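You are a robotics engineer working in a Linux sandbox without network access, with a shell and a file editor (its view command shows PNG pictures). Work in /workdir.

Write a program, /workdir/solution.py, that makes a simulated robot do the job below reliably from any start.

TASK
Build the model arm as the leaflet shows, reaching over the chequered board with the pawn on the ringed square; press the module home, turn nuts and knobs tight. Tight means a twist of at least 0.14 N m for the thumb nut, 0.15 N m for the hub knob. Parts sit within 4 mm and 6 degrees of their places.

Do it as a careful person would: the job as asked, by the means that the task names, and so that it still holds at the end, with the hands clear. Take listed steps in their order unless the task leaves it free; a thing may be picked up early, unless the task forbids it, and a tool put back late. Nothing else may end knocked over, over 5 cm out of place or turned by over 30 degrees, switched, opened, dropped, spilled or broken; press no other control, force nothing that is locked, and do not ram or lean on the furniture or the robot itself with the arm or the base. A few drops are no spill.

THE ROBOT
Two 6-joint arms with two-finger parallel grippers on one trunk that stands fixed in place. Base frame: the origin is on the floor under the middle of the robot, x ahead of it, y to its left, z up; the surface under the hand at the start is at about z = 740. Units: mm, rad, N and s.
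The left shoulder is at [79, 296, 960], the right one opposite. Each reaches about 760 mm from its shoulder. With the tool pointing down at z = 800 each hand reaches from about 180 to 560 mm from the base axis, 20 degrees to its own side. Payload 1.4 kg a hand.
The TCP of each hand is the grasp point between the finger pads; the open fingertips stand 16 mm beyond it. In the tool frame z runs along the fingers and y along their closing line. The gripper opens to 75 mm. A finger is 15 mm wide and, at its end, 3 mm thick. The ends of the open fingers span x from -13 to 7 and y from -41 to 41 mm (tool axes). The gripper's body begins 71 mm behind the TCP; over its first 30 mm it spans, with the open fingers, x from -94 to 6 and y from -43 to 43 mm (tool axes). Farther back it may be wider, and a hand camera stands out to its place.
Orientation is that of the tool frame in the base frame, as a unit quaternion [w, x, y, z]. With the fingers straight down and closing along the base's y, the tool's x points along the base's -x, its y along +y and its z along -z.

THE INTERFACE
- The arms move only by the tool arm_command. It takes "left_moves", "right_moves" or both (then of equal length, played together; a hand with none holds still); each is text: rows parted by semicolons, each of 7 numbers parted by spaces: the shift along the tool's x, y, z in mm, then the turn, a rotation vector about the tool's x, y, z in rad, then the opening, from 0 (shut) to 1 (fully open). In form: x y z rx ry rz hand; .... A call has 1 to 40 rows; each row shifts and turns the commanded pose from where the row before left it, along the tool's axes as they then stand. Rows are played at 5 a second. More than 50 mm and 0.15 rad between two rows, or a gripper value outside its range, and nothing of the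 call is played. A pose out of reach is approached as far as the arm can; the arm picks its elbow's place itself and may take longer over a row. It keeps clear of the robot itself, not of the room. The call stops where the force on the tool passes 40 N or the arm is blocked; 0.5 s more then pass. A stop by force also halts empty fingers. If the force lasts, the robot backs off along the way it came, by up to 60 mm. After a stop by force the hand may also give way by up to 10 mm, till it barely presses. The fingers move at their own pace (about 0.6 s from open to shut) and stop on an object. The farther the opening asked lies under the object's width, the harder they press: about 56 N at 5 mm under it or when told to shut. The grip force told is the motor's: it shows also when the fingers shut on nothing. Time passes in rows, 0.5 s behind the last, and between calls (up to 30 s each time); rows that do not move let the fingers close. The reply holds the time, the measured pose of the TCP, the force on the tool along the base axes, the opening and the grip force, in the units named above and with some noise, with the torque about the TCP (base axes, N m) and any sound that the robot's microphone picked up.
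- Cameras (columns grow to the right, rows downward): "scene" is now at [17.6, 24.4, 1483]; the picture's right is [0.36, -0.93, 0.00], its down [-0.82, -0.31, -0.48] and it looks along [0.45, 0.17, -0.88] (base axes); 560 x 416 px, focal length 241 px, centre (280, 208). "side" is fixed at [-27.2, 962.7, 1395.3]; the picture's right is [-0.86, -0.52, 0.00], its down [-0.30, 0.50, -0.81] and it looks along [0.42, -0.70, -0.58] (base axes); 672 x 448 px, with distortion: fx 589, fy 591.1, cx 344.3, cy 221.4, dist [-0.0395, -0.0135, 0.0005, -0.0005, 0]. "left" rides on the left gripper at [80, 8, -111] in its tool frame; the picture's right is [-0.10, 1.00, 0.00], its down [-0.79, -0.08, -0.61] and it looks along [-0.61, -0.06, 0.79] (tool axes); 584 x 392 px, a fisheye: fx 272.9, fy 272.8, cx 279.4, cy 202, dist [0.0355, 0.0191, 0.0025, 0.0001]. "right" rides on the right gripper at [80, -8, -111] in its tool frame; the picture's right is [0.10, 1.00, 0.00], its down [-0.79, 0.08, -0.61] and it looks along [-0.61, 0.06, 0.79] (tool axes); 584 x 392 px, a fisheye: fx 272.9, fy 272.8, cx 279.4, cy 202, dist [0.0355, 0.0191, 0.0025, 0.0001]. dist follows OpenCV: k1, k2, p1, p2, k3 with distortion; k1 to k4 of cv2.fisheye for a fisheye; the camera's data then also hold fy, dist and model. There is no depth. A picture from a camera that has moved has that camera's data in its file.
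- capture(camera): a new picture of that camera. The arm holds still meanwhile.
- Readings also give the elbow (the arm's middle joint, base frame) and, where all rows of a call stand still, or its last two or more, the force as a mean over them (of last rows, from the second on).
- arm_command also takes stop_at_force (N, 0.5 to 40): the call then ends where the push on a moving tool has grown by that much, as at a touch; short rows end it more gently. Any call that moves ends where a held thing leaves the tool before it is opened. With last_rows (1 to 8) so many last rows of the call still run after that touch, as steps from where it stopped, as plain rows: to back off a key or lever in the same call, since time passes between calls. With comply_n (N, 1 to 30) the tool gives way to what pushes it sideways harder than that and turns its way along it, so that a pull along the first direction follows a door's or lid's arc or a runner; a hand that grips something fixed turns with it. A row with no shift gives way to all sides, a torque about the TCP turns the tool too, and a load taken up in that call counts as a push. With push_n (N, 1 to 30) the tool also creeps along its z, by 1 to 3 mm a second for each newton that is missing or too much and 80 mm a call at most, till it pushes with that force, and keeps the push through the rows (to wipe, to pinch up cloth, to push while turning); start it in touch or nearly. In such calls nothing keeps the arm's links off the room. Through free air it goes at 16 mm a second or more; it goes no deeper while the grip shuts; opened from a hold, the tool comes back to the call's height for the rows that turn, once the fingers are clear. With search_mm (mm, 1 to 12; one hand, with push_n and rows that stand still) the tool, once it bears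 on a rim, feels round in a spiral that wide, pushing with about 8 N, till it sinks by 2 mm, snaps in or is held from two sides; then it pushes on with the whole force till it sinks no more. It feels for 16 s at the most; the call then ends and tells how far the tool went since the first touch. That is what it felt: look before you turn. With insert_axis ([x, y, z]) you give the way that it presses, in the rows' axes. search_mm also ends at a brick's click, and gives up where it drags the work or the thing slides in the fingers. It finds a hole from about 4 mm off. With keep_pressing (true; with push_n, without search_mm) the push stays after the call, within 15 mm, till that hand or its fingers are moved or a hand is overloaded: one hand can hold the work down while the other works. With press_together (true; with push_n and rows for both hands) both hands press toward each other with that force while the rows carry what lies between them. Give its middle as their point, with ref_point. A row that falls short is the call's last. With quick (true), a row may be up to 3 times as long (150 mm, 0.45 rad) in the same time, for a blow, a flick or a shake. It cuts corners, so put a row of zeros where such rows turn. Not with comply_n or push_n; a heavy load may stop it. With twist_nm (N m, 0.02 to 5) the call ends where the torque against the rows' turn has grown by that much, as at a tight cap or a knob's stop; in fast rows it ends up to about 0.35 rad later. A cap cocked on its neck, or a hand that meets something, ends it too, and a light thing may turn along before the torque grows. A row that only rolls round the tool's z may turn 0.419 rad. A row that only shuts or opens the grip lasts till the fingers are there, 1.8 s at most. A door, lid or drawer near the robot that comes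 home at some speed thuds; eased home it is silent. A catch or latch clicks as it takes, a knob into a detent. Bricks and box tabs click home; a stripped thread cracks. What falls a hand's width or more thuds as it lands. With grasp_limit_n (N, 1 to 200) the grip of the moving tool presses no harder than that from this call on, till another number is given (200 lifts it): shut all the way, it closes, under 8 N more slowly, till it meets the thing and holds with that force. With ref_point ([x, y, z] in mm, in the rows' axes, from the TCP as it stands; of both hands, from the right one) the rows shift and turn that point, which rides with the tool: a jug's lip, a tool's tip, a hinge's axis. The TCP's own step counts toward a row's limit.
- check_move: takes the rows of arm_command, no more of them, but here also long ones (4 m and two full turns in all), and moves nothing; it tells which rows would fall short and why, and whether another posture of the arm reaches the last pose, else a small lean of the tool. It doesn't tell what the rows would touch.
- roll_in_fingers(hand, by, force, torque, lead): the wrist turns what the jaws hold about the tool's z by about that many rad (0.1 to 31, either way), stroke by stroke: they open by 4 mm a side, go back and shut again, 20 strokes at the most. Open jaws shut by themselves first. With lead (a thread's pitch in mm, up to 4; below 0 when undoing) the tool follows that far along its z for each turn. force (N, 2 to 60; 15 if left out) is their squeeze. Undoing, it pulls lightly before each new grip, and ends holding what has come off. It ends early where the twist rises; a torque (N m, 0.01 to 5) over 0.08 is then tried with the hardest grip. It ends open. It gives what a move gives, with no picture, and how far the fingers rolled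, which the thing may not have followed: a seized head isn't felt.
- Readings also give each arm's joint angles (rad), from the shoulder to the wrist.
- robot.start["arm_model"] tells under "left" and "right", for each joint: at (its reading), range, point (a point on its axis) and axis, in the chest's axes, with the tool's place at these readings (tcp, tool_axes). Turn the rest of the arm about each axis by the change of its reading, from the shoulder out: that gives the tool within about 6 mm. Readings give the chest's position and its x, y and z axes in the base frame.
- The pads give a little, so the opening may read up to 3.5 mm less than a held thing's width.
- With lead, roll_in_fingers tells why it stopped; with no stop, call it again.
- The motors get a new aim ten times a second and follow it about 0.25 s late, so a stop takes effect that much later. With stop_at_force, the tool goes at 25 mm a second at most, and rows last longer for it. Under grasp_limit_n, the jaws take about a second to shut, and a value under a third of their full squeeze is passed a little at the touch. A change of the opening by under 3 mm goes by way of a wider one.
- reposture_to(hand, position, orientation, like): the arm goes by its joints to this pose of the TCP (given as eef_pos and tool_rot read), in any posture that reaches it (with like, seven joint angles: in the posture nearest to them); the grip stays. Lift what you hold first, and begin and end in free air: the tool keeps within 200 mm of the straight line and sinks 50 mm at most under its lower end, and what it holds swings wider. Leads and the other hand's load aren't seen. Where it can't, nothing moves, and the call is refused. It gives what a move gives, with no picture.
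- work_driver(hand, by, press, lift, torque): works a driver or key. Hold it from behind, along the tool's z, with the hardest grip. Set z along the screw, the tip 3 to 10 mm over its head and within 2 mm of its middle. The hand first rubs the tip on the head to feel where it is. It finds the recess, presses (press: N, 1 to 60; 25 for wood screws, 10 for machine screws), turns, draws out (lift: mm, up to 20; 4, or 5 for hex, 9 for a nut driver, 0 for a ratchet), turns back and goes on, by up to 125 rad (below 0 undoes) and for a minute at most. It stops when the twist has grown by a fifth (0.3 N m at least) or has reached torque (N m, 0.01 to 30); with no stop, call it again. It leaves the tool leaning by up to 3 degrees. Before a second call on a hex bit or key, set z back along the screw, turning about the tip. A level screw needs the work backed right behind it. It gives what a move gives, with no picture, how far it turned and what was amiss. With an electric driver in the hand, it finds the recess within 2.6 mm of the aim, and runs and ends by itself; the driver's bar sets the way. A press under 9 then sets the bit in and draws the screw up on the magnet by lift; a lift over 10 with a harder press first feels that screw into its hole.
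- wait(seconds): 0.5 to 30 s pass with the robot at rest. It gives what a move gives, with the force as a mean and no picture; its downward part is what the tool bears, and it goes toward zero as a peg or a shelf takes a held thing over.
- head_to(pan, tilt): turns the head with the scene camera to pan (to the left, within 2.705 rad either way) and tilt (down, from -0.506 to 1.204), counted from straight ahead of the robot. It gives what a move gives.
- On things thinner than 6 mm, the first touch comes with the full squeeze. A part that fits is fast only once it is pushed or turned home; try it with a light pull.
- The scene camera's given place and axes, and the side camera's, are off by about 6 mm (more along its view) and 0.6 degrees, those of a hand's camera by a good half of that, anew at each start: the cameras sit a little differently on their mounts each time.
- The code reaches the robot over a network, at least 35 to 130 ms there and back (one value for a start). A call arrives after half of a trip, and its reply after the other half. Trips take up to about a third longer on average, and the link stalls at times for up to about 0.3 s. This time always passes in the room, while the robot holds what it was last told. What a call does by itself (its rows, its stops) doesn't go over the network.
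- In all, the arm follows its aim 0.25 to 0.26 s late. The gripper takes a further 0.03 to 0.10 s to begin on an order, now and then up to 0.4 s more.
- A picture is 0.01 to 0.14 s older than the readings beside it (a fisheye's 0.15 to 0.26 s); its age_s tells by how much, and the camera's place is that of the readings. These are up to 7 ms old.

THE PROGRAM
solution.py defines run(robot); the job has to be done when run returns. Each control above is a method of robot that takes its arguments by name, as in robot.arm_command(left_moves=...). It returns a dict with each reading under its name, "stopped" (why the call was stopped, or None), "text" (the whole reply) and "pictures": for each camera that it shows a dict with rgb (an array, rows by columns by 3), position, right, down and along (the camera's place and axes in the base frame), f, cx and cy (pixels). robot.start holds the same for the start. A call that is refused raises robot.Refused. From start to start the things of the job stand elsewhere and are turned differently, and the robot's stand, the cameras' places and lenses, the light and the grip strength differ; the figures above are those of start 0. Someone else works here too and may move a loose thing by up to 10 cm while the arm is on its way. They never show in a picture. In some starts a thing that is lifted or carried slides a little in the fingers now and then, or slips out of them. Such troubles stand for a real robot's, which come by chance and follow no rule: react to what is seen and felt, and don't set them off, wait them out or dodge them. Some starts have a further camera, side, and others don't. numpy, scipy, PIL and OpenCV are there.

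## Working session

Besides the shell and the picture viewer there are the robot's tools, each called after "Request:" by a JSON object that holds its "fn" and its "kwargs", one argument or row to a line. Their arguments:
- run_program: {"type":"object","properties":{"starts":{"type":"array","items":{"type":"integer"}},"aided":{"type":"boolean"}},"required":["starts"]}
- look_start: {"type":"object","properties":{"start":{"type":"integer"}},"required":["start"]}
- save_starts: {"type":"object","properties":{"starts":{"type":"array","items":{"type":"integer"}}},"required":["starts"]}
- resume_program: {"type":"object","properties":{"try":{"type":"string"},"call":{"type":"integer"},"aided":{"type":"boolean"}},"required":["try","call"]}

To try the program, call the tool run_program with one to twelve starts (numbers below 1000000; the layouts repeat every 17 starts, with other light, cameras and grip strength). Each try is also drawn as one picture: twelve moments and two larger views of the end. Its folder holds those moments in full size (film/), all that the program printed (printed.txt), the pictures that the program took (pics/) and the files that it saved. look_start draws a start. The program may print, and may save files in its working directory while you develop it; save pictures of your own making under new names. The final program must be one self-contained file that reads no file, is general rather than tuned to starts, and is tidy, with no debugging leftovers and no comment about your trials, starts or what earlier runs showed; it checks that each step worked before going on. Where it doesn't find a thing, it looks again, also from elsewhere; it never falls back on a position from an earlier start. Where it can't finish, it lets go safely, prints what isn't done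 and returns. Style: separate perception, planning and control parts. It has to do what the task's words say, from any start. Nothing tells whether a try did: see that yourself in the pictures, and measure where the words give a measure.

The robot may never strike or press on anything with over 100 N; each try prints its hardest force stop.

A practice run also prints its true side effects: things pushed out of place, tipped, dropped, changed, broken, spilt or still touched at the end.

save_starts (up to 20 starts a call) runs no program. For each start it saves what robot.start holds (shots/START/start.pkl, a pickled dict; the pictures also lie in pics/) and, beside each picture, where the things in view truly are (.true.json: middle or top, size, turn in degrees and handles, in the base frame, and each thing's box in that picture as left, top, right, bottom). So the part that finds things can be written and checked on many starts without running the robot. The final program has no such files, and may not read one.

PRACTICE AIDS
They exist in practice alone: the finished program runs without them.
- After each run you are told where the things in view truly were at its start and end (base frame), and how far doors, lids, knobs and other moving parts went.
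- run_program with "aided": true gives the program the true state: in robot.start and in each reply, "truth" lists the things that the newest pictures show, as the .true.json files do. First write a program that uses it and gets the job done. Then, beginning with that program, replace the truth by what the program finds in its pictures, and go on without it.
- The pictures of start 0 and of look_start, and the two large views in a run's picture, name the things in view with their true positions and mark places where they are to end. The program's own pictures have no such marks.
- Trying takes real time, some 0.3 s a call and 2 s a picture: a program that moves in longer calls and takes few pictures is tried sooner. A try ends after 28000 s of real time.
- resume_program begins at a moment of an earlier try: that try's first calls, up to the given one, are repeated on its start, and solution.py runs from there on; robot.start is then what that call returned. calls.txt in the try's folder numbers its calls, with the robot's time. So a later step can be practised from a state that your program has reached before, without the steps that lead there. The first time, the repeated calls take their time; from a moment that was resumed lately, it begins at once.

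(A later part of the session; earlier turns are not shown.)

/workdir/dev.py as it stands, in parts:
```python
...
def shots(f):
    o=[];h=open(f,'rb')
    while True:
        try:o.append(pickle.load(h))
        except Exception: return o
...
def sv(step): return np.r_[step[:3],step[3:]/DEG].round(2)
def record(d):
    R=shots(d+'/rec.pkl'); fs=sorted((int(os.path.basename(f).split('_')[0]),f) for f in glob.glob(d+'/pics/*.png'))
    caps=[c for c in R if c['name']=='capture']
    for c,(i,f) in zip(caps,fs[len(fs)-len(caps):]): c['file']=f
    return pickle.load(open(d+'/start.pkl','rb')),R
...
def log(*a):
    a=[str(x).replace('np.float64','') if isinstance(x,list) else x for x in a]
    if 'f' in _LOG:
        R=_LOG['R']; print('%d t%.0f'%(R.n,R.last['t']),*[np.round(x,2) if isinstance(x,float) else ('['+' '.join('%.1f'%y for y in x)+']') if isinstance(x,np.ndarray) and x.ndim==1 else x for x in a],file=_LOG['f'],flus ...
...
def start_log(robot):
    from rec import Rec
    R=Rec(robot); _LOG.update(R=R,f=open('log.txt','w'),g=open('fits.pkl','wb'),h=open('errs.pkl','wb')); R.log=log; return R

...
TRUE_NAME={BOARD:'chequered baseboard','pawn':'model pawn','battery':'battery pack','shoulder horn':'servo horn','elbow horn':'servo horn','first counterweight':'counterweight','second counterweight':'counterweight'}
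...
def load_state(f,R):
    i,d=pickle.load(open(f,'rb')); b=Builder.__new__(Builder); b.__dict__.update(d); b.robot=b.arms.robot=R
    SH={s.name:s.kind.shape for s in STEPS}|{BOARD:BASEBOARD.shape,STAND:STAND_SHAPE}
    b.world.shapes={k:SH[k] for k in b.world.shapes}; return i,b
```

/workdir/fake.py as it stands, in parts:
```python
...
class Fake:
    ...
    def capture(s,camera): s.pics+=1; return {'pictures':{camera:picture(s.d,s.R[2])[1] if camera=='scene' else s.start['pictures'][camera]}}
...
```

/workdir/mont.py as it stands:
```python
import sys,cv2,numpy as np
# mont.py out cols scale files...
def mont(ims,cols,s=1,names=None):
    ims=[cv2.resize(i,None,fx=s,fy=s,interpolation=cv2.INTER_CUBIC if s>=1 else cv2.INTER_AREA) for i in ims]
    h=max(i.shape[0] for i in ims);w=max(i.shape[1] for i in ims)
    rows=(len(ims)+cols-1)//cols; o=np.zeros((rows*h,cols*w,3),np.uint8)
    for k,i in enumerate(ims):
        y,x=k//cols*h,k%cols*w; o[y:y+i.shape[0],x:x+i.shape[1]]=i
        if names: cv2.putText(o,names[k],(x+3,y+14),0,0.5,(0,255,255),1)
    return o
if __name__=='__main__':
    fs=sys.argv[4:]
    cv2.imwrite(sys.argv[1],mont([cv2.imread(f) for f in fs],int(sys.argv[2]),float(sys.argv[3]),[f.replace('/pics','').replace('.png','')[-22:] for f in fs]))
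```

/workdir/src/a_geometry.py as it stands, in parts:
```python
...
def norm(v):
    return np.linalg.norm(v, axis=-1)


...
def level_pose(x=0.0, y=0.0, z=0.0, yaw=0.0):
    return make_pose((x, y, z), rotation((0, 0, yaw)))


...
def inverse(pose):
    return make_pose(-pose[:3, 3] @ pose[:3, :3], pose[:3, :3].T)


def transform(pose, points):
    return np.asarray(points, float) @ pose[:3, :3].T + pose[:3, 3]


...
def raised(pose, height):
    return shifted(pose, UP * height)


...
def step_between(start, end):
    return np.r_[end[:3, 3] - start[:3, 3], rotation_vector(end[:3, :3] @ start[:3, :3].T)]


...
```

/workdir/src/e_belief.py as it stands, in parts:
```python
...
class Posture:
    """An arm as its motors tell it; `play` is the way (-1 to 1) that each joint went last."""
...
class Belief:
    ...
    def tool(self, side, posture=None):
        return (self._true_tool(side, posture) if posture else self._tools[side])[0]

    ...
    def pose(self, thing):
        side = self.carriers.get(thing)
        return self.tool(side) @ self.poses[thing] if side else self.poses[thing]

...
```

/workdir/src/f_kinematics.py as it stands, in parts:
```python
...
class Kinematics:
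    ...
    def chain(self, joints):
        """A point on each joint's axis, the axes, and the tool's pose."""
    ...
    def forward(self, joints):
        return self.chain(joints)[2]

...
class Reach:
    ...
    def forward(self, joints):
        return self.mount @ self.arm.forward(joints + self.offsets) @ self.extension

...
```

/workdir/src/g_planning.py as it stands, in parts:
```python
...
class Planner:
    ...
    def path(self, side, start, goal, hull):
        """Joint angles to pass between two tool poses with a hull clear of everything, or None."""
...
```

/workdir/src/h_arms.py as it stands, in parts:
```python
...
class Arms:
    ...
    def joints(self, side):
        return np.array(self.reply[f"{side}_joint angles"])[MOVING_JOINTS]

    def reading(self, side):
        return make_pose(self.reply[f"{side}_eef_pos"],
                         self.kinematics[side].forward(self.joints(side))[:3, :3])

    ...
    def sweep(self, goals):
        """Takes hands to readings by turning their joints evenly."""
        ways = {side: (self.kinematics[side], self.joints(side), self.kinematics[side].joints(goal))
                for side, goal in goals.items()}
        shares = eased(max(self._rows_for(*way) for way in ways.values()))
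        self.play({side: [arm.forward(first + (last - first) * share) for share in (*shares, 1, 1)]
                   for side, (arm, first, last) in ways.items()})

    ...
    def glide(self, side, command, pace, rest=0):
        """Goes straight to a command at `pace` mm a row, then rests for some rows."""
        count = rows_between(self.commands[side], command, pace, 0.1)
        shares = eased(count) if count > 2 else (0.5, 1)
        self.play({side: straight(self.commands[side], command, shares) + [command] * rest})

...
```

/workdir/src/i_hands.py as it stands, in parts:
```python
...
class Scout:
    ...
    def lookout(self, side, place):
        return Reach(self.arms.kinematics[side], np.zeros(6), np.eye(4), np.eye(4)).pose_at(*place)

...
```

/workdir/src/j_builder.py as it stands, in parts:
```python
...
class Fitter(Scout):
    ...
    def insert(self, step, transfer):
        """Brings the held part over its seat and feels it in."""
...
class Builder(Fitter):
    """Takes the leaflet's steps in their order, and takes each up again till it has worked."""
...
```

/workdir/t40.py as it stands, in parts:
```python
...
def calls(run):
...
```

```bash
cd /workdir; cat > solution.py <<'E'
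import sys; sys.path.insert(0,'/workdir')
from dev import *
def run(robot):
    R=start_log(robot); b=Builder(R); a=b.arms; K=a.kinematics['left']
    a.sweep({s:b.lookout(s,PARKED) for s in SIDES})
    for roll in (1.92,0.0):
        a.sweep({'left':K.forward(np.array([0.26,0.9,0.8,1.2,1.59,roll]))})
        a.sweep({'left':K.forward(np.array([0.26,1.11,0.66,1.27,1.59,roll]))})
        P=a.commands['left']
        for h in (0,8,16,22,28,0,28,0):
            try: a.glide('left',raised(P,h),15,1)
            except Setback as e: print('setback',e)
            print(roll,h,a.joints('left'),K.joints(a.commands['left'])-K.joints(a.reading('left')),a.reading('left')[:3,3],a.reply['left_force'])
    print(a.reply['text'])
E
python - <<'E'
import sys; sys.path.insert(0,'/workdir')
from dev import *
st,R=record('runs/014_start9')
for c in R:
    if c['n'] in (179,180,182): print(c['kw'] if c['n']<182 else c['kw']['left_moves'][:300]); print(c['reply']['text'][:900])
E
```

```text
{'left_moves': '0.00000 0.00000 0.00000 0.00000 0.00000 0.00000 0.44000'}
t: 284.2
left_eef_pos: [579.1, 123.5, 834.1]
left_tool_rot: [-0.032, 0.737, -0.675, 0.035]
left_force: [4.5, -0.9, 0.9]
left_mean force: [0.26, -0.39, 0.31]
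left_torque: [-0.01, 0.02, -0.01]
left_gripper_width: 33.2
left_grip_force: 0.0
left_joint angles: [0.26, 1.124, 0.0, 0.693, 1.236, 1.595, 1.918]
left_elbow: [309.2, 234.0, 1073.9]
right_eef_pos: [299.1, -466.3, 934.5]
right_tool_rot: [-0.067, 0.3, 0.951, 0.018]
right_force: [0.5, 0.6, -0.4]
right_mean force: [0.33, -0.01, 0.07]
right_torque: [0.0, 0.0, 0.01]
right_gripper_width: 75.1
right_grip_force: 0.0
right_joint angles: [-0.606, 0.382, 0.0, 1.581, 1.316, 1.576, 0.005]
right_elbow: [158.0, -368.0, 1204.9]
left joints allow a turn about the tool's z of: [0.175, 0.0]
chest position: [0.1, -0.2, 960.1]
chest axes: [[1.0, 0.0, 0.0], [0.0, 1.0, 0.0], [0.0, 0.0, 1.0]]
head pan, tilt: [0.101, 0.951]
{'left_moves': '-0.29610 -0.83827 -5.21297 0.00044 -0.00018 -0.00003 0.44000; -0.59399 -1.68119 -10.42509 0.00089 -0.00035 -0.00007 0.44000; -0.59754 -1.69048 -10.42338 0.00089 -0.00035 -0.00007 0.44000; -0.30055 -0.84989 -5.21083 0.00044 -0.00018 -0.00003 0.44000; -0.12057 -0.34088 -2.08416 0.00018 -0.00007 -0.00001 0.44000; 0.00000 0.00000 0.00000 0.00000 -0.00000 -0.00000 0.44000'}
t: 285.9
left_eef_pos: [620.9, 113.6, 889.6]
left_tool_rot: [-0.078, 0.731, -0.667, 0.122]
left_force: [-12.1, 2.6, -3.5]
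left_torque: [-0.24, -0.77, 0.04]
left_gripper_width: 33.2
left_grip_force: 0.0
left_joint angles: [0.258, 1.124, 0.0, 0.517, 1.211, 1.595, 1.916]
left_elbow: [309.9, 234.0, 1073.8]
right_eef_pos: [299.1, -466.2, 934.5]
right_tool_rot: [-0.067, 0.3, 0.951, 0.018]
right_force: [0.1, -0.3, 0.1]
right_torque: [-0.02, -0.03, -0.01]
right_gripper_width: 75.1
right_grip_force: 0.0
right_joint angles: [-0.606, 0.382, 0.0, 1.581, 1.316, 1.576, 0.005]
right_elbow: [158.0, -368.0, 1204.9]
left joints allow a turn about the tool's z of: [0.0, 0.0]
chest position: [0.1, -0.2, 960.1]
chest axes: [[1.0, 0.0, 0.0], [0.0, 1.0, 0.0], [0.0, 0.0, 1.0]]
head pan, tilt: [0.101, 0.951]
8.20226 -18.53792 -7.30153 0.09108 0.02116 0.02606 0.41333; 7.84311 -19.32627 -5.40599 0.09108 0.02116 0.02606 0.41333; -0.26649 8.59624 3.10094 -0.00823 -0.04123 0.11639 0.41333; 0.14585 8.50665 2.82745 -0.01176 -0.04025 0.11709 0.41333; 0.52421 8.36663 2.54300 -0.01515 -0.03897 0.11777 0.41333; 0.
t: 287.4
left_eef_pos: [609.5, 115.1, 851.0]
left_tool_rot: [-0.06, 0.731, -0.674, 0.086]
left_force: [-6.8, 1.6, -0.5]
left_torque: [0.02, -0.11, -0.03]
left_gripper_width: 35.6
left_grip_force: 1.1
left_joint angles: [0.26, 1.166, 0.0, 0.565, 1.201, 1.597, 1.909]
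left_elbow: [314.1, 232.1, 1064.1]
right_eef_pos: [299.1, -466.3, 934.4]
right_tool_rot: [-0.067, 0.3, 0.951, 0.018]
right_force: [0.4, -0.1, 0.1]
right_torque: [0.0, 0.03, 0.02]
right_gripper_width: 75.1
right_grip_force: 0.0
right_joint angles: [-0.606, 0.384, 0.0, 1.581, 1.316, 1.576, 0.005]
right_elbow: [158.0, -368.0, 1204.9]
left joints allow a turn about the tool's z of: [0.175, 0.0]
chest position: [0.1, -0.2, 960.1]
chest axes: [[1.0, 0.0, 0.0], [0.0, 1.0, 0.0], [0.0, 0.0, 1.0]]
head pan, tilt: [0.101, 0.951]
stops so far: 1, the hardest at 40 N
stopped in row 2 (left hand): the force on the tool passed its limit at 4
```

Request:
{"fn": "run_program", "kwargs": {
  "starts": [9]
}}

```text
start 9: the program ran to its end; ended at 36 s after 21 calls; force stops 2, the hardest at 40 N; side effects: none; picture: runs/018_start9/film.png
truly, at the start (base frame, mm): chequered baseboard middle [493.0, 36.0, 777.0], turned -88.0 degrees; model pawn middle [359.0, 155.0, 752.0], turned -117.0 degrees; driver board middle [311.0, 282.0, 748.0], turned 113.0 degrees; battery pack middle [306.0, 125.0, 749.0], turned 10.0 degrees; shoulder servo middle [391.0, 240.0, 776.0], turned 65.0 degrees; clamp bar middle [539.0, 297.0, 743.0], turned 137.0 degrees; servo horn middle [647.0, 172.0, 748.0], turned 93.0 degrees; upper arm middle [528.0, 449.0, 763.0], turned -2.0 degrees; counterweight middle [335.0, -117.0, 747.0], turned 159.0 degrees; counterweight middle [386.0, -335.0, 747.0], turned -90.0 degrees; elbow servo middle [462.0, -255.0, 776.0], turned 77.0 degrees; servo horn middle [324.0, 49.0, 748.0], turned 90.0 degrees; forearm middle [428.0, -473.0, 749.0], turned -92.0 degrees; finger servo middle [677.0, -228.0, 758.0], turned -101.0 degrees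; model gripper middle [555.0, -208.0, 799.0], turned -78.0 degrees; push rod middle [628.0, 5.0, 743.0], turned -98.0 degrees
truly, at the end (base frame, mm): chequered baseboard middle [493.0, 36.0, 777.0], turned -88.0 degrees; model pawn middle [359.0, 155.0, 752.0], turned -117.0 degrees; driver board middle [311.0, 282.0, 748.0], turned 113.0 degrees; battery pack middle [306.0, 125.0, 749.0], turned 10.0 degrees; shoulder servo middle [391.0, 240.0, 776.0], turned 65.0 degrees; clamp bar middle [539.0, 297.0, 743.0], turned 137.0 degrees; servo horn middle [647.0, 172.0, 748.0], turned 93.0 degrees; upper arm middle [528.0, 449.0, 763.0], turned -2.0 degrees; counterweight middle [335.0, -117.0, 747.0], turned 159.0 degrees; counterweight middle [386.0, -335.0, 747.0], turned -90.0 degrees; elbow servo middle [462.0, -255.0, 776.0], turned 77.0 degrees; servo horn middle [324.0, 49.0, 748.0], turned 90.0 degrees; forearm middle [428.0, -473.0, 749.0], turned -92.0 degrees; finger servo middle [677.0, -228.0, 758.0], turned -101.0 degrees; model gripper middle [555.0, -208.0, 799.0], turned -78.0 degrees; push rod middle [628.0, 5.0, 743.0], turned -98.0 degrees
hand): the force on the tool passed its limit at 40 N (the readings are from after the stop); the commanded pose is now the measured one
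1.92 28 [0.26 1.16 0.56 1.16 1.59 1.92] [0. 0. 0. 0. 0. 0.] [620.  112.1 859.4] [4.2, -1.2, 0.0]
1.92 0 [0.26 1.08 0.65 1.3  1.59 1.92] [ 0.    0.03  0.01 -0.03  0.    0.  ] [576.3 122.9 865.7] [-8.6, 2.2, -1.5]
1.92 28 [0.26 1.11 0.49 1.22 1.59 1.92] [ 0.    0.04 -0.02  0.2   0.    0.  ] [623.4 111.1 906.7] [-10.9, 2.8, -4.4]
1.92 0 [0.26 1.12 0.65 1.3  1.59 1.92] [ 0.   -0.   -0.   -0.02  0.    0.01] [574.1 125.4 846.3] [10.1, -2.3, -1.0]
0.0 0 [0.26 1.08 0.68 1.3  1.59 0.  ] [-0.    0.03 -0.02 -0.02  0.   -0.  ] [525.9 178.4 854.8] [-2.9, 0.8, 0.8]
0.0 8 [0.26 1.09 0.63 1.29 1.59 0.  ] [-0.    0.02 -0.01  0.01  0.   -0.  ] [537.6 175.8 862. ] [-4.2, 1.0, -1.0]
0.0 16 [0.26 1.11 0.58 1.25 1.59 0.  ] [-0.    0.02 -0.01  0.09  0.   -0.  ] [555.  170.9 865.7] [-9.5, 2.9, -3.1]
0.0 22 [0.26 1.11 0.54 1.23 1.59 0.  ] [-0.    0.02 -0.02  0.16  0.   -0.  ] [567.7 166.9 870.8] [-15.0, 5.1, -5.7]
setback stopped in row 3 (left hand): the force on the tool passed its limit at 40 N (the readings are from after the stop); the commanded pose is now the measured one
0.0 28 [0.26 1.15 0.56 1.16 1.59 0.  ] [0. 0. 0. 0. 0. 0.] [577.2 164.5 851. ] [3.4, -1.6, -0.4]
0.0 0 [ 0.26  1.09  0.67  1.31  1.59 -0.  ] [ 0.    0.02 -0.01 -0.04  0.    0.  ] [526.1 179.8 853.8] [-4.7, 0.5, 0.1]
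0.0 28 [ 0.26  1.12  0.47  1.23  1.59 -0.  ] [-0.    0.03  0.    0.19  0.    0.  ] [580.7 163.8 888.9] [-9.9, 3.8, -3.9]
0.0 0 [ 0.26  1.14  0.64  1.29  1.59 -0.  ] [-0.   -0.03  0.01 -0.02  0.    0.  ] [529.6 177.4 834.6] [8.7, -2.5, -0.6]
t: 35.5
left_eef_pos: [529.6, 177.4, 834.6]
left_tool_rot: [0.037, 0.131, 0.991, 0.004]
left_force: [8.7, -2.5, -0.6]
left_torque: [-0.05, -0.1, -0.03]
left_gripper_width: 75.1
left_grip_force: 0.0
left_joint angles: [0.262, 1.14, 0.0, 0.644, 1.286, 1.588, -0.002]
left_elbow: [311.0, 233.0, 1069.9]
right_eef_pos: [297.9, -465.0, 935.1]
right_tool_rot: [-0.067, 0.298, 0.952, 0.019]
right_force: [0.1, 0.5, -0.6]
right_torque: [-0.05, -0.03, 0.01]
right_gripper_width: 75.1
right_grip_force: 0.0
right_joint angles: [-0.606, 0.377, 0.0, 1.587, 1.316, 1.574, 0.002]
right_elbow: [156.8, -366.8, 1205.0]
left joints allow a turn about the tool's z of: [2.094, -2.094]
chest position: [0.1, -0.2, 960.1]
chest axes: [[1.0, 0.0, 0.0], [0.0, 1.0, 0.0], [0.0, 0.0, 1.0]]
head pan, tilt: [-0.014, 1.045]
stops so far: 2, the hardest at 40 N
```

```bash
cd /workdir; head -8 runs/018_start9/printed.txt | cut -c1-200; ls runs/018_start9/film
```

```text
1.92 0 [0.26 1.11 0.65 1.27 1.59 1.92] [ 0. -0.  0.  0.  0. -0.] [581.6 122.3 850.2] [-4.9, 0.8, 0.4]
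1.92 8 [0.26 1.12 0.6  1.28 1.59 1.92] [0.   0.   0.01 0.04 0.   0.  ] [590.7 121.  863.1] [6.4, -2.0, -0.2]
1.92 16 [0.26 1.13 0.56 1.24 1.59 1.92] [ 0.   -0.    0.    0.11  0.   -0.  ] [605.2 115.7 872.3] [-8.4, 1.6, -2.2]
1.92 22 [0.26 1.15 0.56 1.22 1.59 1.92] [ 0.   -0.02 -0.03  0.16  0.    0.  ] [608.  116.4 858.8] [-7.9, 2.6, -6.1]
setback stopped in row 3 (left hand): the force on the tool passed its limit at 40 N (the readings are from after the stop); the commanded pose is now the measured one
1.92 28 [0.26 1.16 0.56 1.16 1.59 1.92] [0. 0. 0. 0. 0. 0.] [620.  112.1 859.4] [4.2, -1.2, 0.0]
1.92 0 [0.26 1.08 0.65 1.3  1.59 1.92] [ 0.    0.03  0.01 -0.03  0.    0.  ] [576.3 122.9 865.7] [-8.6, 2.2, -1.5]
1.92 28 [0.26 1.11 0.49 1.22 1.59 1.92] [ 0.    0.04 -0.02  0.2   0.    0.  ] [623.4 111.1 906.7] [-10.9, 2.8, -4.4]
00_0s.png
01_8s.png
02_8s.png
03_13s.png
04_18s.png
05_18s.png
06_23s.png
07_23s.png
08_29s.png
09_34s.png
10_34s.png
11_36s.png
```

View /workdir/runs/018_start9/film.png

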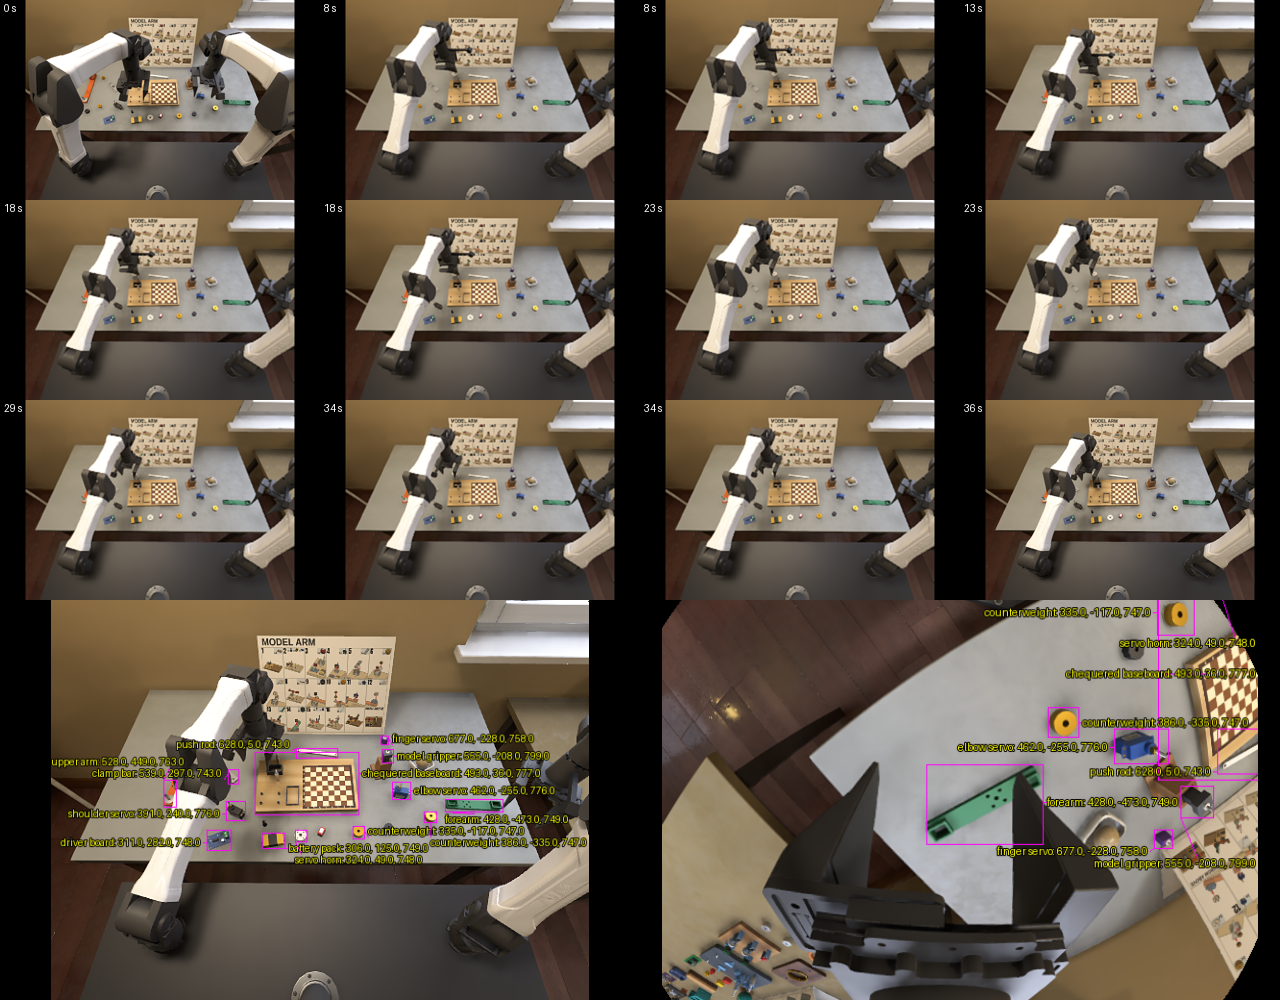

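```bash
cd /workdir; cat > solution.py <<'E'
import sys; sys.path.insert(0,'/workdir')
from dev import *
def run(robot):
    R=start_log(robot); b=Builder(R); a=b.arms; K=a.kinematics['left']
    a.sweep({s:b.lookout(s,PARKED) for s in SIDES})
    for br,sh in ((.26,1.11),(-.4,1.11),(.26,.9),(.0,1.11),(.5,1.11)):
        a.sweep({'left':K.forward(np.array([br,0.9,0.8,1.2,1.59,0]))})
        for el,pi in ((.66,1.27),(.58,1.34),(.5,1.4),(.5,1.0),(.35,1.0),(.8,1.45)):
            if sh>1 and el>.7: continue
            try: a.sweep({'left':K.forward(np.array([br,sh,el,pi,1.59,0]))})
            except Setback as e: log('setback',e)
            log('Q',str(a.joints('left')[:4]),str((K.joints(a.commands['left'])-K.joints(a.reading('left')))[:4]),K.chain(a.joints('left'))[0][4],a.reply['left_force'],a.reply['left_torque'])
            if el==.5 and pi==1.4 and 'side' in R.start['pictures']: R.capture(camera='side')
E
```

```text
(no output)
```

Request:
{"fn": "run_program", "kwargs": {
  "starts": [9],
  "aided": true
}}

```text
start 9: the program ran to its end; ended at 64 s after 37 calls; force stops 4, the hardest at 40 N; side effects: none; picture: runs/019_start9/film.png
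truly, at the start (base frame, mm): chequered baseboard middle [493.0, 36.0, 777.0], turned -88.0 degrees; model pawn middle [359.0, 155.0, 752.0], turned -117.0 degrees; driver board middle [311.0, 282.0, 748.0], turned 113.0 degrees; battery pack middle [306.0, 125.0, 749.0], turned 10.0 degrees; shoulder servo middle [391.0, 240.0, 776.0], turned 65.0 degrees; clamp bar middle [539.0, 297.0, 743.0], turned 137.0 degrees; servo horn middle [647.0, 172.0, 748.0], turned 93.0 degrees; upper arm middle [528.0, 449.0, 763.0], turned -2.0 degrees; counterweight middle [335.0, -117.0, 747.0], turned 159.0 degrees; counterweight middle [386.0, -335.0, 747.0], turned -90.0 degrees; elbow servo middle [462.0, -255.0, 776.0], turned 77.0 degrees; servo horn middle [324.0, 49.0, 748.0], turned 90.0 degrees; forearm middle [428.0, -473.0, 749.0], turned -92.0 degrees; finger servo middle [677.0, -228.0, 758.0], turned -101.0 degrees; model gripper middle [555.0, -208.0, 799.0], turned -78.0 degrees; push rod middle [628.0, 5.0, 743.0], turned -98.0 degrees
truly, at the end (base frame, mm): chequered baseboard middle [493.0, 36.0, 777.0], turned -88.0 degrees; model pawn middle [359.0, 155.0, 752.0], turned -117.0 degrees; driver board middle [311.0, 282.0, 748.0], turned 113.0 degrees; battery pack middle [306.0, 125.0, 749.0], turned 10.0 degrees; shoulder servo middle [391.0, 240.0, 776.0], turned 65.0 degrees; clamp bar middle [539.0, 297.0, 743.0], turned 137.0 degrees; servo horn middle [647.0, 172.0, 748.0], turned 93.0 degrees; upper arm middle [528.0, 449.0, 763.0], turned -2.0 degrees; counterweight middle [335.0, -117.0, 747.0], turned 159.0 degrees; counterweight middle [386.0, -335.0, 747.0], turned -90.0 degrees; elbow servo middle [462.0, -255.0, 776.0], turned 77.0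 degrees; servo horn middle [324.0, 49.0, 748.0], turned 90.0 degrees; forearm middle [428.0, -473.0, 749.0], turned -92.0 degrees; finger servo middle [677.0, -228.0, 758.0], turned -101.0 degrees; model gripper middle [555.0, -208.0, 799.0], turned -78.0 degrees; push rod middle [628.0, 5.0, 743.0], turned -98.0 degrees
```

```bash
cd /workdir; grep -v 'stops so far: ., the hardest at .. N$' runs/019_start9/log.txt | cut -c1-170; ls runs/019_start9/pics
```

```text
3 t9 Q [0.26 1.11 0.68 1.27] [ 0.   -0.   -0.02  0.  ] [596.3 158.3 1010.6] [-5.3, 1.8, -1.4] [0.01, -0.04, -0.01]
4 t11 Q [0.26 1.12 0.57 1.28] [ 0.   -0.01  0.    0.06] [601.5 156.9 1036.2] [5.2, -1.4, 0.1] [-0.07, -0.24, 0.01]
5 t12 Q [0.26 1.1  0.53 1.24] [ 0.    0.01 -0.04  0.17] [602.9 155.4 1063.7] [-6.8, 1.6, -3.5] [-0.18, -0.62, -0.02]
7 t13   TEXT stopped in row 3 (left hand): the force on the tool passed its limit at 40 N (the readings are from after the stop); the commanded pose is now the measured o
7 t13 setback stopped in row 3 (left hand): the force on the tool passed its limit at 40 N (the readings are from after the stop); the commanded pose is now the measured 
7 t13 Q [0.26 1.14 0.55 1.21] [0. 0. 0. 0.] [607.6 155.9 1040.6] [7.8, -2.3, -0.5] [0.02, 0.01, -0.01]
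8 t15   TEXT stopped in row 5 (left hand): the force on the tool passed its limit at 40 N (the readings are from after the stop); the commanded pose is now the measured o
8 t15 setback stopped in row 5 (left hand): the force on the tool passed its limit at 40 N (the readings are from after the stop); the commanded pose is now the measured 
8 t15 Q [0.26 1.09 0.55 1.06] [0. 0. 0. 0.] [610.8 154.4 1074.8] [3.4, -1.0, 0.3] [0.01, 0.07, -0.02]
10 t20 Q [-0.4   1.1   0.67  1.25] [-0.    0.01 -0.    0.02] [572.8 514.1 1021.9] [-4.3, -0.9, -1.0] [0.03, -0.04, -0.06]
11 t22 Q [-0.4   1.09  0.62  1.29] [-0.    0.03 -0.05  0.05] [570.4 515.5 1041.1] [-4.8, -2.9, -1.0] [-0.01, -0.06, 0.01]
12 t23 Q [-0.4   1.09  0.53  1.25] [-0.    0.02 -0.02  0.14] [575.4 516.4 1071.1] [-7.0, -3.2, -2.6] [0.19, -0.47, -0.02]
14 t26 Q [-0.4   1.07  0.56  0.95] [-0.    0.04 -0.07  0.05] [587.6 521.6 1091.8] [-7.3, -3.4, -1.7] [0.0, -0.11, -0.03]
15 t27 Q [-0.4   1.06  0.53  0.94] [ 0.    0.05 -0.18  0.06] [586.6 523.0 1104.9] [-24.7, -10.5, -9.7] [0.02, -0.03, 0.05]
17 t32 Q [0.26 0.87 0.7  1.23] [ 0.    0.03 -0.05  0.04] [571.6 164.8 1133.1] [-0.7, 0.3, 0.8] [-0.04, -0.02, -0.01]
18 t34 Q [0.26 0.86 0.63 1.29] [ 0.    0.04 -0.05  0.05] [565.8 166.3 1155.0] [-2.8, 0.6, -1.2] [-0.01, -0.05, 0.0]
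19 t35 Q [0.26 0.85 0.58 1.3 ] [-0.    0.05 -0.08  0.1 ] [560.3 165.6 1177.6] [-6.7, 2.4, -3.9] [-0.1, -0.18, -0.01]
21 t37 Q [0.26 0.87 0.55 0.96] [-0.    0.03 -0.06  0.04] [577.9 162.0 1197.3] [5.4, -1.7, 2.1] [0.03, 0.04, 0.0]
22 t39 Q [0.26 0.83 0.51 0.92] [ 0.    0.08 -0.18  0.09] [564.1 165.7 1236.2] [-16.5, 4.3, -9.7] [-0.02, -0.08, 0.0]
23 t42 Q [0.26 0.89 0.79 1.37] [0.   0.01 0.01 0.08] [563.6 165.8 1090.4] [-0.3, -1.0, 0.0] [-0.01, -0.32, 0.0]
25 t46 Q [0.   1.1  0.67 1.25] [-0.    0.01 -0.01  0.02] [615.5 298.7 1021.7] [-6.1, -0.6, -1.0] [-0.01, -0.04, 0.02]
26 t48 Q [0.   1.08 0.6  1.27] [ 0.    0.03 -0.02  0.08] [616.2 299.8 1050.9] [-8.6, 1.0, -1.9] [0.0, -0.25, -0.02]
27 t49 Q [0.   1.08 0.56 1.25] [-0.    0.04 -0.07  0.15] [617.9 299.8 1067.3] [-6.8, 0.3, -3.0] [0.01, -0.45, -0.02]
29 t51 Q [0.   1.09 0.54 0.98] [-0.    0.03 -0.06  0.03] [633.6 299.8 1084.5] [-8.9, -0.5, -3.0] [-0.01, 0.03, -0.04]
30 t52   TEXT stopped in row 5 (left hand): the force on the tool passed its limit at 40 N (the readings are from after the stop); the commanded pose is now the measured 
30 t52 setback stopped in row 5 (left hand): the force on the tool passed its limit at 40 N (the readings are from after the stop); the commanded pose is now the measured
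30 t52 Q [0.   1.06 0.59 0.94] [0. 0. 0. 0.] [631.5 298.1 1088.3] [8.8, 0.6, 1.8] [-0.03, 0.14, -0.01]
32 t57 Q [0.5  1.09 0.68 1.25] [ 0.    0.02 -0.02  0.02] [546.9 34.5 1022.5] [-1.9, 0.4, -0.1] [-0.01, -0.03, 0.0]
33 t59 Q [0.5  1.08 0.6  1.29] [ 0.    0.03 -0.03  0.05] [547.4 35.4 1047.8] [-5.2, 2.6, -1.2] [-0.08, -0.1, 0.01]
34 t60 Q [0.5  1.1  0.52 1.25] [ 0.    0.01 -0.02  0.15] [552.4 31.4 1071.0] [-7.0, 4.6, -4.0] [-0.27, -0.52, 0.03]
36 t62 Q [0.5  1.12 0.51 1.01] [ 0.   -0.02  0.   -0.02] [566.0 24.1 1074.9] [-2.4, 1.6, -1.2] [0.01, 0.05, -0.02]
37 t64   TEXT stopped in row 5 (left hand): the force on the tool passed its limit at 40 N (the readings are from after the stop); the commanded pose is now the measured 
37 t64 setback stopped in row 5 (left hand): the force on the tool passed its limit at 40 N (the readings are from after the stop); the commanded pose is now the measured
37 t64 Q [0.5  1.1  0.54 0.99] [0. 0. 0. 0.] [564.1 23.8 1077.4] [5.3, -2.7, 0.8] [0.03, 0.07, -0.03]
000_left.json
000_left.png
000_right.json
000_right.png
000_scene.json
000_scene.png
000_side.json
000_side.png
007_side.json
007_side.png
016_side.json
016_side.png
025_side.json
025_side.png
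035_side.json
035_side.png
044_side.json
044_side.png
```

```bash
cd /workdir; python - <<'E'
import cv2,numpy as np
a=[cv2.imread('runs/019_start9/pics/%s_side.png'%n) for n in ('016','035')]
cv2.imwrite('v/a.png',np.hstack(a))
E
python - <<'E'
import sys; sys.path.insert(0,'/workdir')
from t40 import *
for n in (0,1,2,3,4,6,7,8,9,10,11,12):
    C=[c for c in calls('014_start%d'%n) if not c['bad']]
    for s in SIDES:
        X=np.array([np.r_[c['j'],c['Q'][-1]-c['q']] for c in C if c['s']==s]); X=X[~np.isnan(X).any(1)]
        i=X[:,2].argmin(); k=(X[:,3]-X[:,2]).argmax(); m=X[:,3].argmax()
        print(n,s[0],'min elbow',X[i,1:4],X[i,7:10],'| max p-e',X[k,1:4],X[k,7:10],'| max p',X[m,2:4],X[m,9].round(2))
E
```

```text
0 l min elbow [1.19 0.53 1.04] [-0.01  0.02 -0.01] | max p-e [1.1  0.67 1.37] [-0.01  0.02 -0.01] | max p [0.67 1.37] -0.01
0 r min elbow [0.87 0.76 1.12] [-0.01  0.03 -0.02] | max p-e [0.87 0.76 1.12] [-0.01  0.03 -0.02] | max p [1.57 1.33] -0.01
1 l min elbow [1.26 0.58 1.26] [ 0.01 -0.01  0.01] | max p-e [1.25 0.59 1.27] [ 0.  0. -0.] | max p [0.83 1.46] 0.0
1 r min elbow [1.23 0.67 1.24] [ 0.01  0.01 -0.01] | max p-e [1.23 0.67 1.24] [ 0.01  0.01 -0.01] | max p [1.6  1.33] -0.01
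2 l min elbow [1.16 0.48 1.26] [-0.01  0.01 -0.01] | max p-e [1.11 0.54 1.48] [ 0.04 -0.11  0.08] | max p [0.54 1.48] 0.08
2 r min elbow [1.07 0.46 1.24] [-0.05  0.06 -0.02] | max p-e [0.86 0.5  1.46] [-0.06  0.1  -0.04] | max p [0.57 1.5 ] -0.01
3 l min elbow [1.35 0.5  1.41] [ 0.   -0.02 -0.01] | max p-e [1.35 0.5  1.41] [ 0.   -0.02 -0.01] | max p [0.79 1.53] -0.08
3 r min elbow [0.77 0.77 0.97] [ 0.01 -0.04  0.02] | max p-e [0.87 0.78 1.1 ] [-0.    0.01 -0.01] | max p [1.59 1.32] 0.0
4 l min elbow [1.25 0.41 1.51] [ 0.01  0.   -0.  ] | max p-e [1.25 0.41 1.51] [ 0.01  0.   -0.  ] | max p [0.41 1.51] -0.0
4 r min elbow [1.18 0.64 0.94] [0.02 0.   0.01] | max p-e [0.87 0.78 1.11] [-0.01  0.01 -0.01] | max p [1.58 1.36] 0.02
6 l min elbow [0.94 0.54 1.41] [-0.02  0.02 -0.  ] | max p-e [0.94 0.54 1.41] [-0.02  0.02 -0.  ] | max p [0.89 1.47] -0.01
6 r min elbow [1.01 0.5  1.08] [ 0.01 -0.    0.  ] | max p-e [1.16 0.69 1.32] [-0.01 -0.01  0.01] | max p [1.53 1.37] -0.0
7 l min elbow [1.05 0.47 1.26] [ 0.   -0.02  0.02] | max p-e [1.05 0.47 1.26] [ 0.   -0.02  0.02] | max p [0.64 1.42] 0.0
7 r min elbow [1.07 0.51 1.4 ] [0. 0. 0.] | max p-e [1.07 0.51 1.4 ] [0. 0. 0.] | max p [0.51 1.4 ] 0.0
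8 l min elbow [1.19 0.4  1.26] [-0.01 -0.    0.02] | max p-e [0.98 0.41 1.36] [-0.07  0.13 -0.08] | max p [0.53 1.38] -0.03
8 r min elbow [1.01 0.54 1.13] [-0.    0.01 -0.01] | max p-e [1.01 0.54 1.13] [-0.    0.01 -0.01] | max p [0.96 1.35] 0.31
9 l min elbow [1.2  0.45 1.24] [0.02 0.04 0.05] | max p-e [1.2  0.45 1.24] [0.02 0.04 0.05] | max p [0.96 1.33] -0.0
9 r min elbow [0.87 0.78 1.1 ] [-0.    0.01 -0.  ] | max p-e [0.87 0.78 1.1 ] [-0.    0.01 -0.  ] | max p [1.59 1.32] -0.0
10 l min elbow [1.11 0.42 1.52] [-0.03  0.06 -0.03] | max p-e [1.11 0.42 1.52] [-0.03  0.06 -0.03] | max p [0.63 1.53] -0.09
10 r min elbow [1.35 0.53 1.19] [-0.01  0.03 -0.02] | max p-e [0.95 0.69 1.48] [ 0.01 -0.02  0.01] | max p [0.89 1.49] 0.0
11 l min elbow [1.19 0.46 1.49] [-0.1   0.21 -0.11] | max p-e [1.19 0.46 1.49] [-0.1   0.21 -0.11] | max p [0.46 1.49] -0.11
11 r min elbow [0.98 0.73 1.14] [ 0.01 -0.01  0.01] | max p-e [0.98 0.74 1.14] [ 0.02 -0.02  0.01] | max p [1.51 1.43] 0.01
12 l min elbow [1.15 0.61 1.05] [-0.    0.01 -0.  ] | max p-e [1.16 0.71 1.33] [ 0.  0. -0.] | max p [1.55 1.4 ] -0.01
12 r min elbow [0.87 0.77 1.12] [-0.01  0.02 -0.02] | max p-e [0.87 0.77 1.12] [-0.01  0.02 -0.02] | max p [1.57 1.36] -0.0
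```

View /workdir/v/a.png

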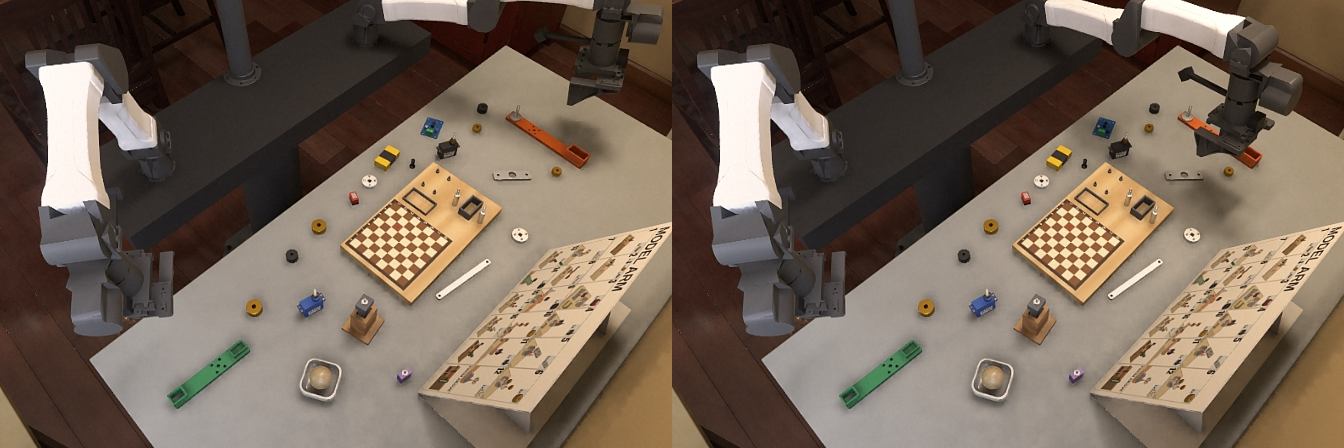

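```bash
cd /workdir; cat > t49.py <<'E'
from t40 import *
for n in (0,1,2,3,4,6,7,8,9,10,11,12):
    d='runs/014_start%d'%n; f=sorted(glob.glob(d+'/state_*.pkl'),key=lambda s:int(s.split('_')[-1][:-4]))[5]
    i,b=load_state(f,None); st,RR=record(d); tb=[t for t in st['truth'] if 'cheq' in t['name']][0]
    TB=level_pose(*tb['centre'][:2],740,tb['yaw']*DEG); W=TB@inverse(b.belief.pose(BOARD))
    print(n,'board err',sv(step_between(TB,b.belief.pose(BOARD))))
    C=calls('014_start%d'%n)
    for s in SIDES:
        K=b.arms.kinematics[s]; e=b.belief.errors[s]; X=[]
        for c in C:
            if c['s']!=s: continue
            T=W@b.belief.tool(s,Posture(c['R'],c['j'],np.zeros(6),np.zeros(3))); X.append(np.r_[c['j'],K.joints(T),sv(step_between(c['R'],T))])
        X=np.array(X); m=X[:,2].argmin()
        print('  ',s[0],'off',(e[:6]/DEG).round(1),'base',sv(e[18:24]).round(1),'tcp err',X[:,12:15].mean(0).round(),X[:,12:15].std(0).round(),'elbow',X[m,[2,8]],'nan',np.isnan(X[:,8]).sum(),'max true pitch %.2f'%np.nanmax(X[:,9]))
E
python t49.py
```

```text
0 board err [-3.03 -0.89 -0.   -0.   -0.   -0.12]
   l off [-0.1  0.2  0.1  1.5 -1.1  0.6] base [ 2.   1.2 -4.5  0.1 -0.9  0.1] tcp err [ 1.  1. -0.] [1. 3. 1.] elbow [0.53 0.39] nan 0 max true pitch 1.44
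   r off [ 0.  -0.1 -0.2 -1.4  0.5 -1.3] base [-8.4  1.  -1.6 -0.1 -0.7  0. ] tcp err [-0.  0.  1.] [1. 2. 1.] elbow [0.76 0.81] nan 0 max true pitch 1.30
1 board err [ 5.48 -0.65  0.    0.01  0.01 -0.19]
   l off [0.2 0.1 0.6 1.5 1.1 1.8] base [13.5 -0.3 -3.3 -0.  -1.1 -0.2] tcp err [ 0.  2. -1.] [1. 3. 1.] elbow [0.58 0.43] nan 0 max true pitch 1.52
   r off [ 0.4 -0.   0.2 -0.6  2.3  1.2] base [ 5.2 -0.3 -0.3  0.  -0.4  0.4] tcp err [ 1. -1.  1.] [1. 2. 2.] elbow [0.67 0.63] nan 0 max true pitch 1.33
2 board err [-0.71 -2.66 -0.    0.   -0.01 -0.23]
   l off [ 0.   0.7  0.5 -2.3 -0.1 -1.4] base [-7.4 -2.3 -1.5  0.1 -1.4 -0. ] tcp err [-1. -1.  1.] [1. 2. 2.] elbow [0.48 0.65] nan 0 max true pitch 1.41
   r off [-0.1  0.3  0.2  1.2  0.4 -0.1] base [ 5.  -0.4 -3.  -0.2 -0.9 -0.1] tcp err [ 1. -3. -3.] [1. 2. 2.] elbow [0.46  nan] nan 1 max true pitch 1.58
3 board err [ 0.01 -2.56 -0.02 -0.02 -0.02 -0.26]
   l off [ 0.1  0.   0.3 -3.  -0.1 -2.1] base [-10.1  -2.6  -0.3   0.1  -0.8  -0.1] tcp err [-0. -3.  1.] [2. 3. 2.] elbow [0.5  0.73] nan 0 max true pitch 1.43
   r off [-0.   0.1  0.   1.9  0.2  2.1] base [ 8.8 -2.6 -4.4 -0.3 -0.9 -0. ] tcp err [ 2. -6. -6.] [2. 5. 4.] elbow [0.77 0.74] nan 0 max true pitch 1.35
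4 board err [ 9.15  3.28  0.   -0.01 -0.01  0.03]
   l off [-0.1  0.4  0.3  0.3  1.4  1.4] base [10.  -1.3 -2.4  0.  -1.   0.1] tcp err [-1.  1. -0.] [1. 1. 1.] elbow [0.41 0.39] nan 0 max true pitch 1.53
   r off [ 0.2  0.3 -0.4 -3.6  0.4  4. ] base [-3.  -1.4 -3.3 -0.2 -1.   0.2] tcp err [1. 3. 1.] [3. 7. 3.] elbow [0.3  0.69] nan 0 max true pitch 1.28
6 board err [-5.78  5.39  0.03 -0.04 -0.02  0.46]
   l off [-0.2  0.6  1.2  1.9  1.5  4.1] base [ 4.5  1.6 -2.9 -0.1 -1.6  0.2] tcp err [ 0.  6. -1.] [3. 5. 3.] elbow [0.54  nan] nan 15 max true pitch 1.60
   r off [-0.2  0.2  0.1 -1.4 -3.2 -0.6] base [-10.2  -2.1  -1.4  -0.3  -0.9  -0.2] tcp err [-4. -1. -0.] [2. 2. 2.] elbow [0.5  0.69] nan 0 max true pitch 1.34
7 board err [-6.76 -1.44  0.02 -0.04 -0.    0.11]
   l off [-0.1  0.4  0.3  0.8 -0.7  0.3] base [-1.8 -0.3 -2.1  0.2 -0.6  0.2] tcp err [ 1.  3. -0.] [1. 1. 1.] elbow [0.47 0.38] nan 0 max true pitch 1.48
   r off [-0.1  0.   0.3  2.8 -0.2 -1.4] base [ 9.8  0.5 -5.1 -0.1 -0.5 -0.1] tcp err [ 3. -5. -3.] [3. 8. 4.] elbow [0.51  nan] nan 4 max true pitch 1.52
8 board err [ 5.46  1.49  0.   -0.03  0.    0.13]
   l off [0.3 0.6 0.5 0.3 3.1 1.3] base [ 7.2 -3.2 -0.7 -0.1 -1.3 -0.2] tcp err [-1.  1. -1.] [1. 1. 2.] elbow [0.4 nan] nan 2 max true pitch 1.43
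   r off [ 0.1 -0.2  0.2 -0.7 -0.3  2. ] base [ 4.7 -2.   0.3 -0.2 -0.4  0.1] tcp err [-1. -0.  1.] [1. 1. 1.] elbow [0.54 0.59] nan 0 max true pitch 1.35
9 board err [ 4.09  0.1  -0.02 -0.03 -0.01 -0.18]
   l off [-0.1 -0.3  0.   5.7 -0.9 -2.7] base [ 22.6   1.7 -11.8   0.4  -0.6   0.1] tcp err [-6. 11. -9.] [3. 5. 3.] elbow [0.45  nan] nan 172 max true pitch 1.58
   r off [-0.4  0.4 -0.2  1.1 -2.1  2.4] base [ 5.3 -1.7 -3.4 -0.2 -1.2 -0.4] tcp err [-2. -1. -0.] [2. 4. 2.] elbow [0.78 0.76] nan 0 max true pitch 1.34
10 board err [-3.95 -4.78 -0.02  0.    0.   -0.13]
   l off [-0.   0.9  0.1  0.7 -1.   1. ] base [ 0.6 -1.8 -2.4  0.1 -1.4  0. ] tcp err [ 1.  3. -0.] [1. 1. 1.] elbow [0.42 0.32] nan 0 max true pitch 1.59
   r off [-0.4  0.4  0.3  0.2 -2.6 -3.3] base [-2.8 -5.5  0.8 -0.3 -1.1 -0.4] tcp err [-1. -1. -2.] [2. 2. 2.] elbow [0.53 0.5 ] nan 0 max true pitch 1.50
11 board err [ 3.86  2.58 -0.   -0.04 -0.02  0.38]
   l off [ 0.   0.2  0.4 -0.8  2.  -1.5] base [ 1.7 -4.4  1.8 -0.  -0.5 -0. ] tcp err [ 0. -1.  1.] [1. 1. 1.] elbow [0.46 0.46] nan 0 max true pitch 1.49
   r off [-0.  -0.1 -0.2 -4.9 -1.3 -3.2] base [-14.9   1.6  -4.9  -0.2  -0.7  -0. ] tcp err [-2. -0. -1.] [ 2. 10.  5.] elbow [0.73 0.99] nan 0 max true pitch 1.30
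12 board err [ 6.61 -5.41 -0.02 -0.04  0.04 -0.47]
   l off [-0.3  0.2 -0.4 -3.4 -2.6  4.3] base [-8.2  1.7 -3.3  0.1 -0.9  0.3] tcp err [-2. -1. -0.] [3. 4. 3.] elbow [0.61 0.88] nan 0 max true pitch 1.33
   r off [-0.2 -0.1 -0.  -1.8  0.1 -1.8] base [-2.9 -1.1 -1.9 -0.1 -0.4 -0.2] tcp err [-0.  1.  1.] [1. 3. 1.] elbow [0.77 0.86] nan 0 max true pitch 1.32
```

```bash
cd /workdir; cat > t50.py <<'E'
from t40 import *
for n in (9,11,12,4):
    d='runs/014_start%d'%n; st,RR=record(d); tb=[t for t in st['truth'] if 'cheq' in t['name']][0]
    TB=level_pose(*tb['centre'][:2],740,tb['yaw']*DEG); B=None; seen=set()
    cam={c['n']:c['kw']['camera'] for c in RR if c['name']=='capture'}
    for k,thing,vp,fp,sup,_ in shots(d+'/fits.pkl'):
        if thing==BOARD:
            if sup>.7: B=fp
            continue
        T=[t for t in st['truth'] if t['name']==TRUE_NAME.get(thing,thing)]
        if not T or thing in seen or fp[2,3]>750: continue
        seen.add(thing); sh=[s for s in STEPS if s.name==thing][0].kind.shape
        m=transform(TB@inverse(B)@fp,sh.middle); t=min(T,key=lambda t:norm(m-t['centre']))
        print(n,cam[k][0],thing[-9:],np.array(t['centre'][:2]),(m-t['centre']).round(1))
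E
python t50.py
```

```text
9 l pawn [359. 155.] [-0.   0.4  2. ]
9 l battery [306. 125.] [0.9 0.  0.4]
9 l ver board [311. 282.] [2.7 1.3 0.1]
9 l der servo [391. 240.] [-0.3  0.1  1.4]
9 l clamp bar [539. 297.] [-6.6  2.4 -1.9]
9 l lder horn [647. 172.] [ 0.2  1.5 -0.3]
9 l upper arm [528. 449.] [-6.   4.2  1. ]
11 l pawn [359. 112.] [-0.9  1.5 -0.1]
11 l battery [327. 206.] [-1.2  0.5  1.4]
11 l ver board [298. 418.] [17.8  0.2 -0.5]
11 l der servo [300. 509.] [0.1 0.1 0.5]
11 l clamp bar [602. 351.] [0.3 1.6 0.5]
12 l pawn [301. 171.] [0.4 0.9 0.7]
12 l battery [337. 253.] [-0.9  0.3  1.4]
12 l ver board [341. 432.] [-0.2  1.2 -0.3]
12 l der servo [607. 371.] [-1.3  0.  -0.5]
12 l clamp bar [462. 333.] [0.4 0.5 1.6]
4 r pawn [ 460. -191.] [ 5.5  0.  -2.2]
4 l battery [277.  22.] [ 1.1 -2.7  0.8]
4 l ver board [312. 399.] [-2.9 -1.7  0.6]
4 l der servo [251. 302.] [-1.3 -2.6  0.4]
4 l clamp bar [557. 571.] [-3.3  0.6  0.1]
4 l lder horn [388. 380.] [-1.5 -1.9  1. ]
4 l upper arm [338. 573.] [-3.  -1.2  1.8]
```

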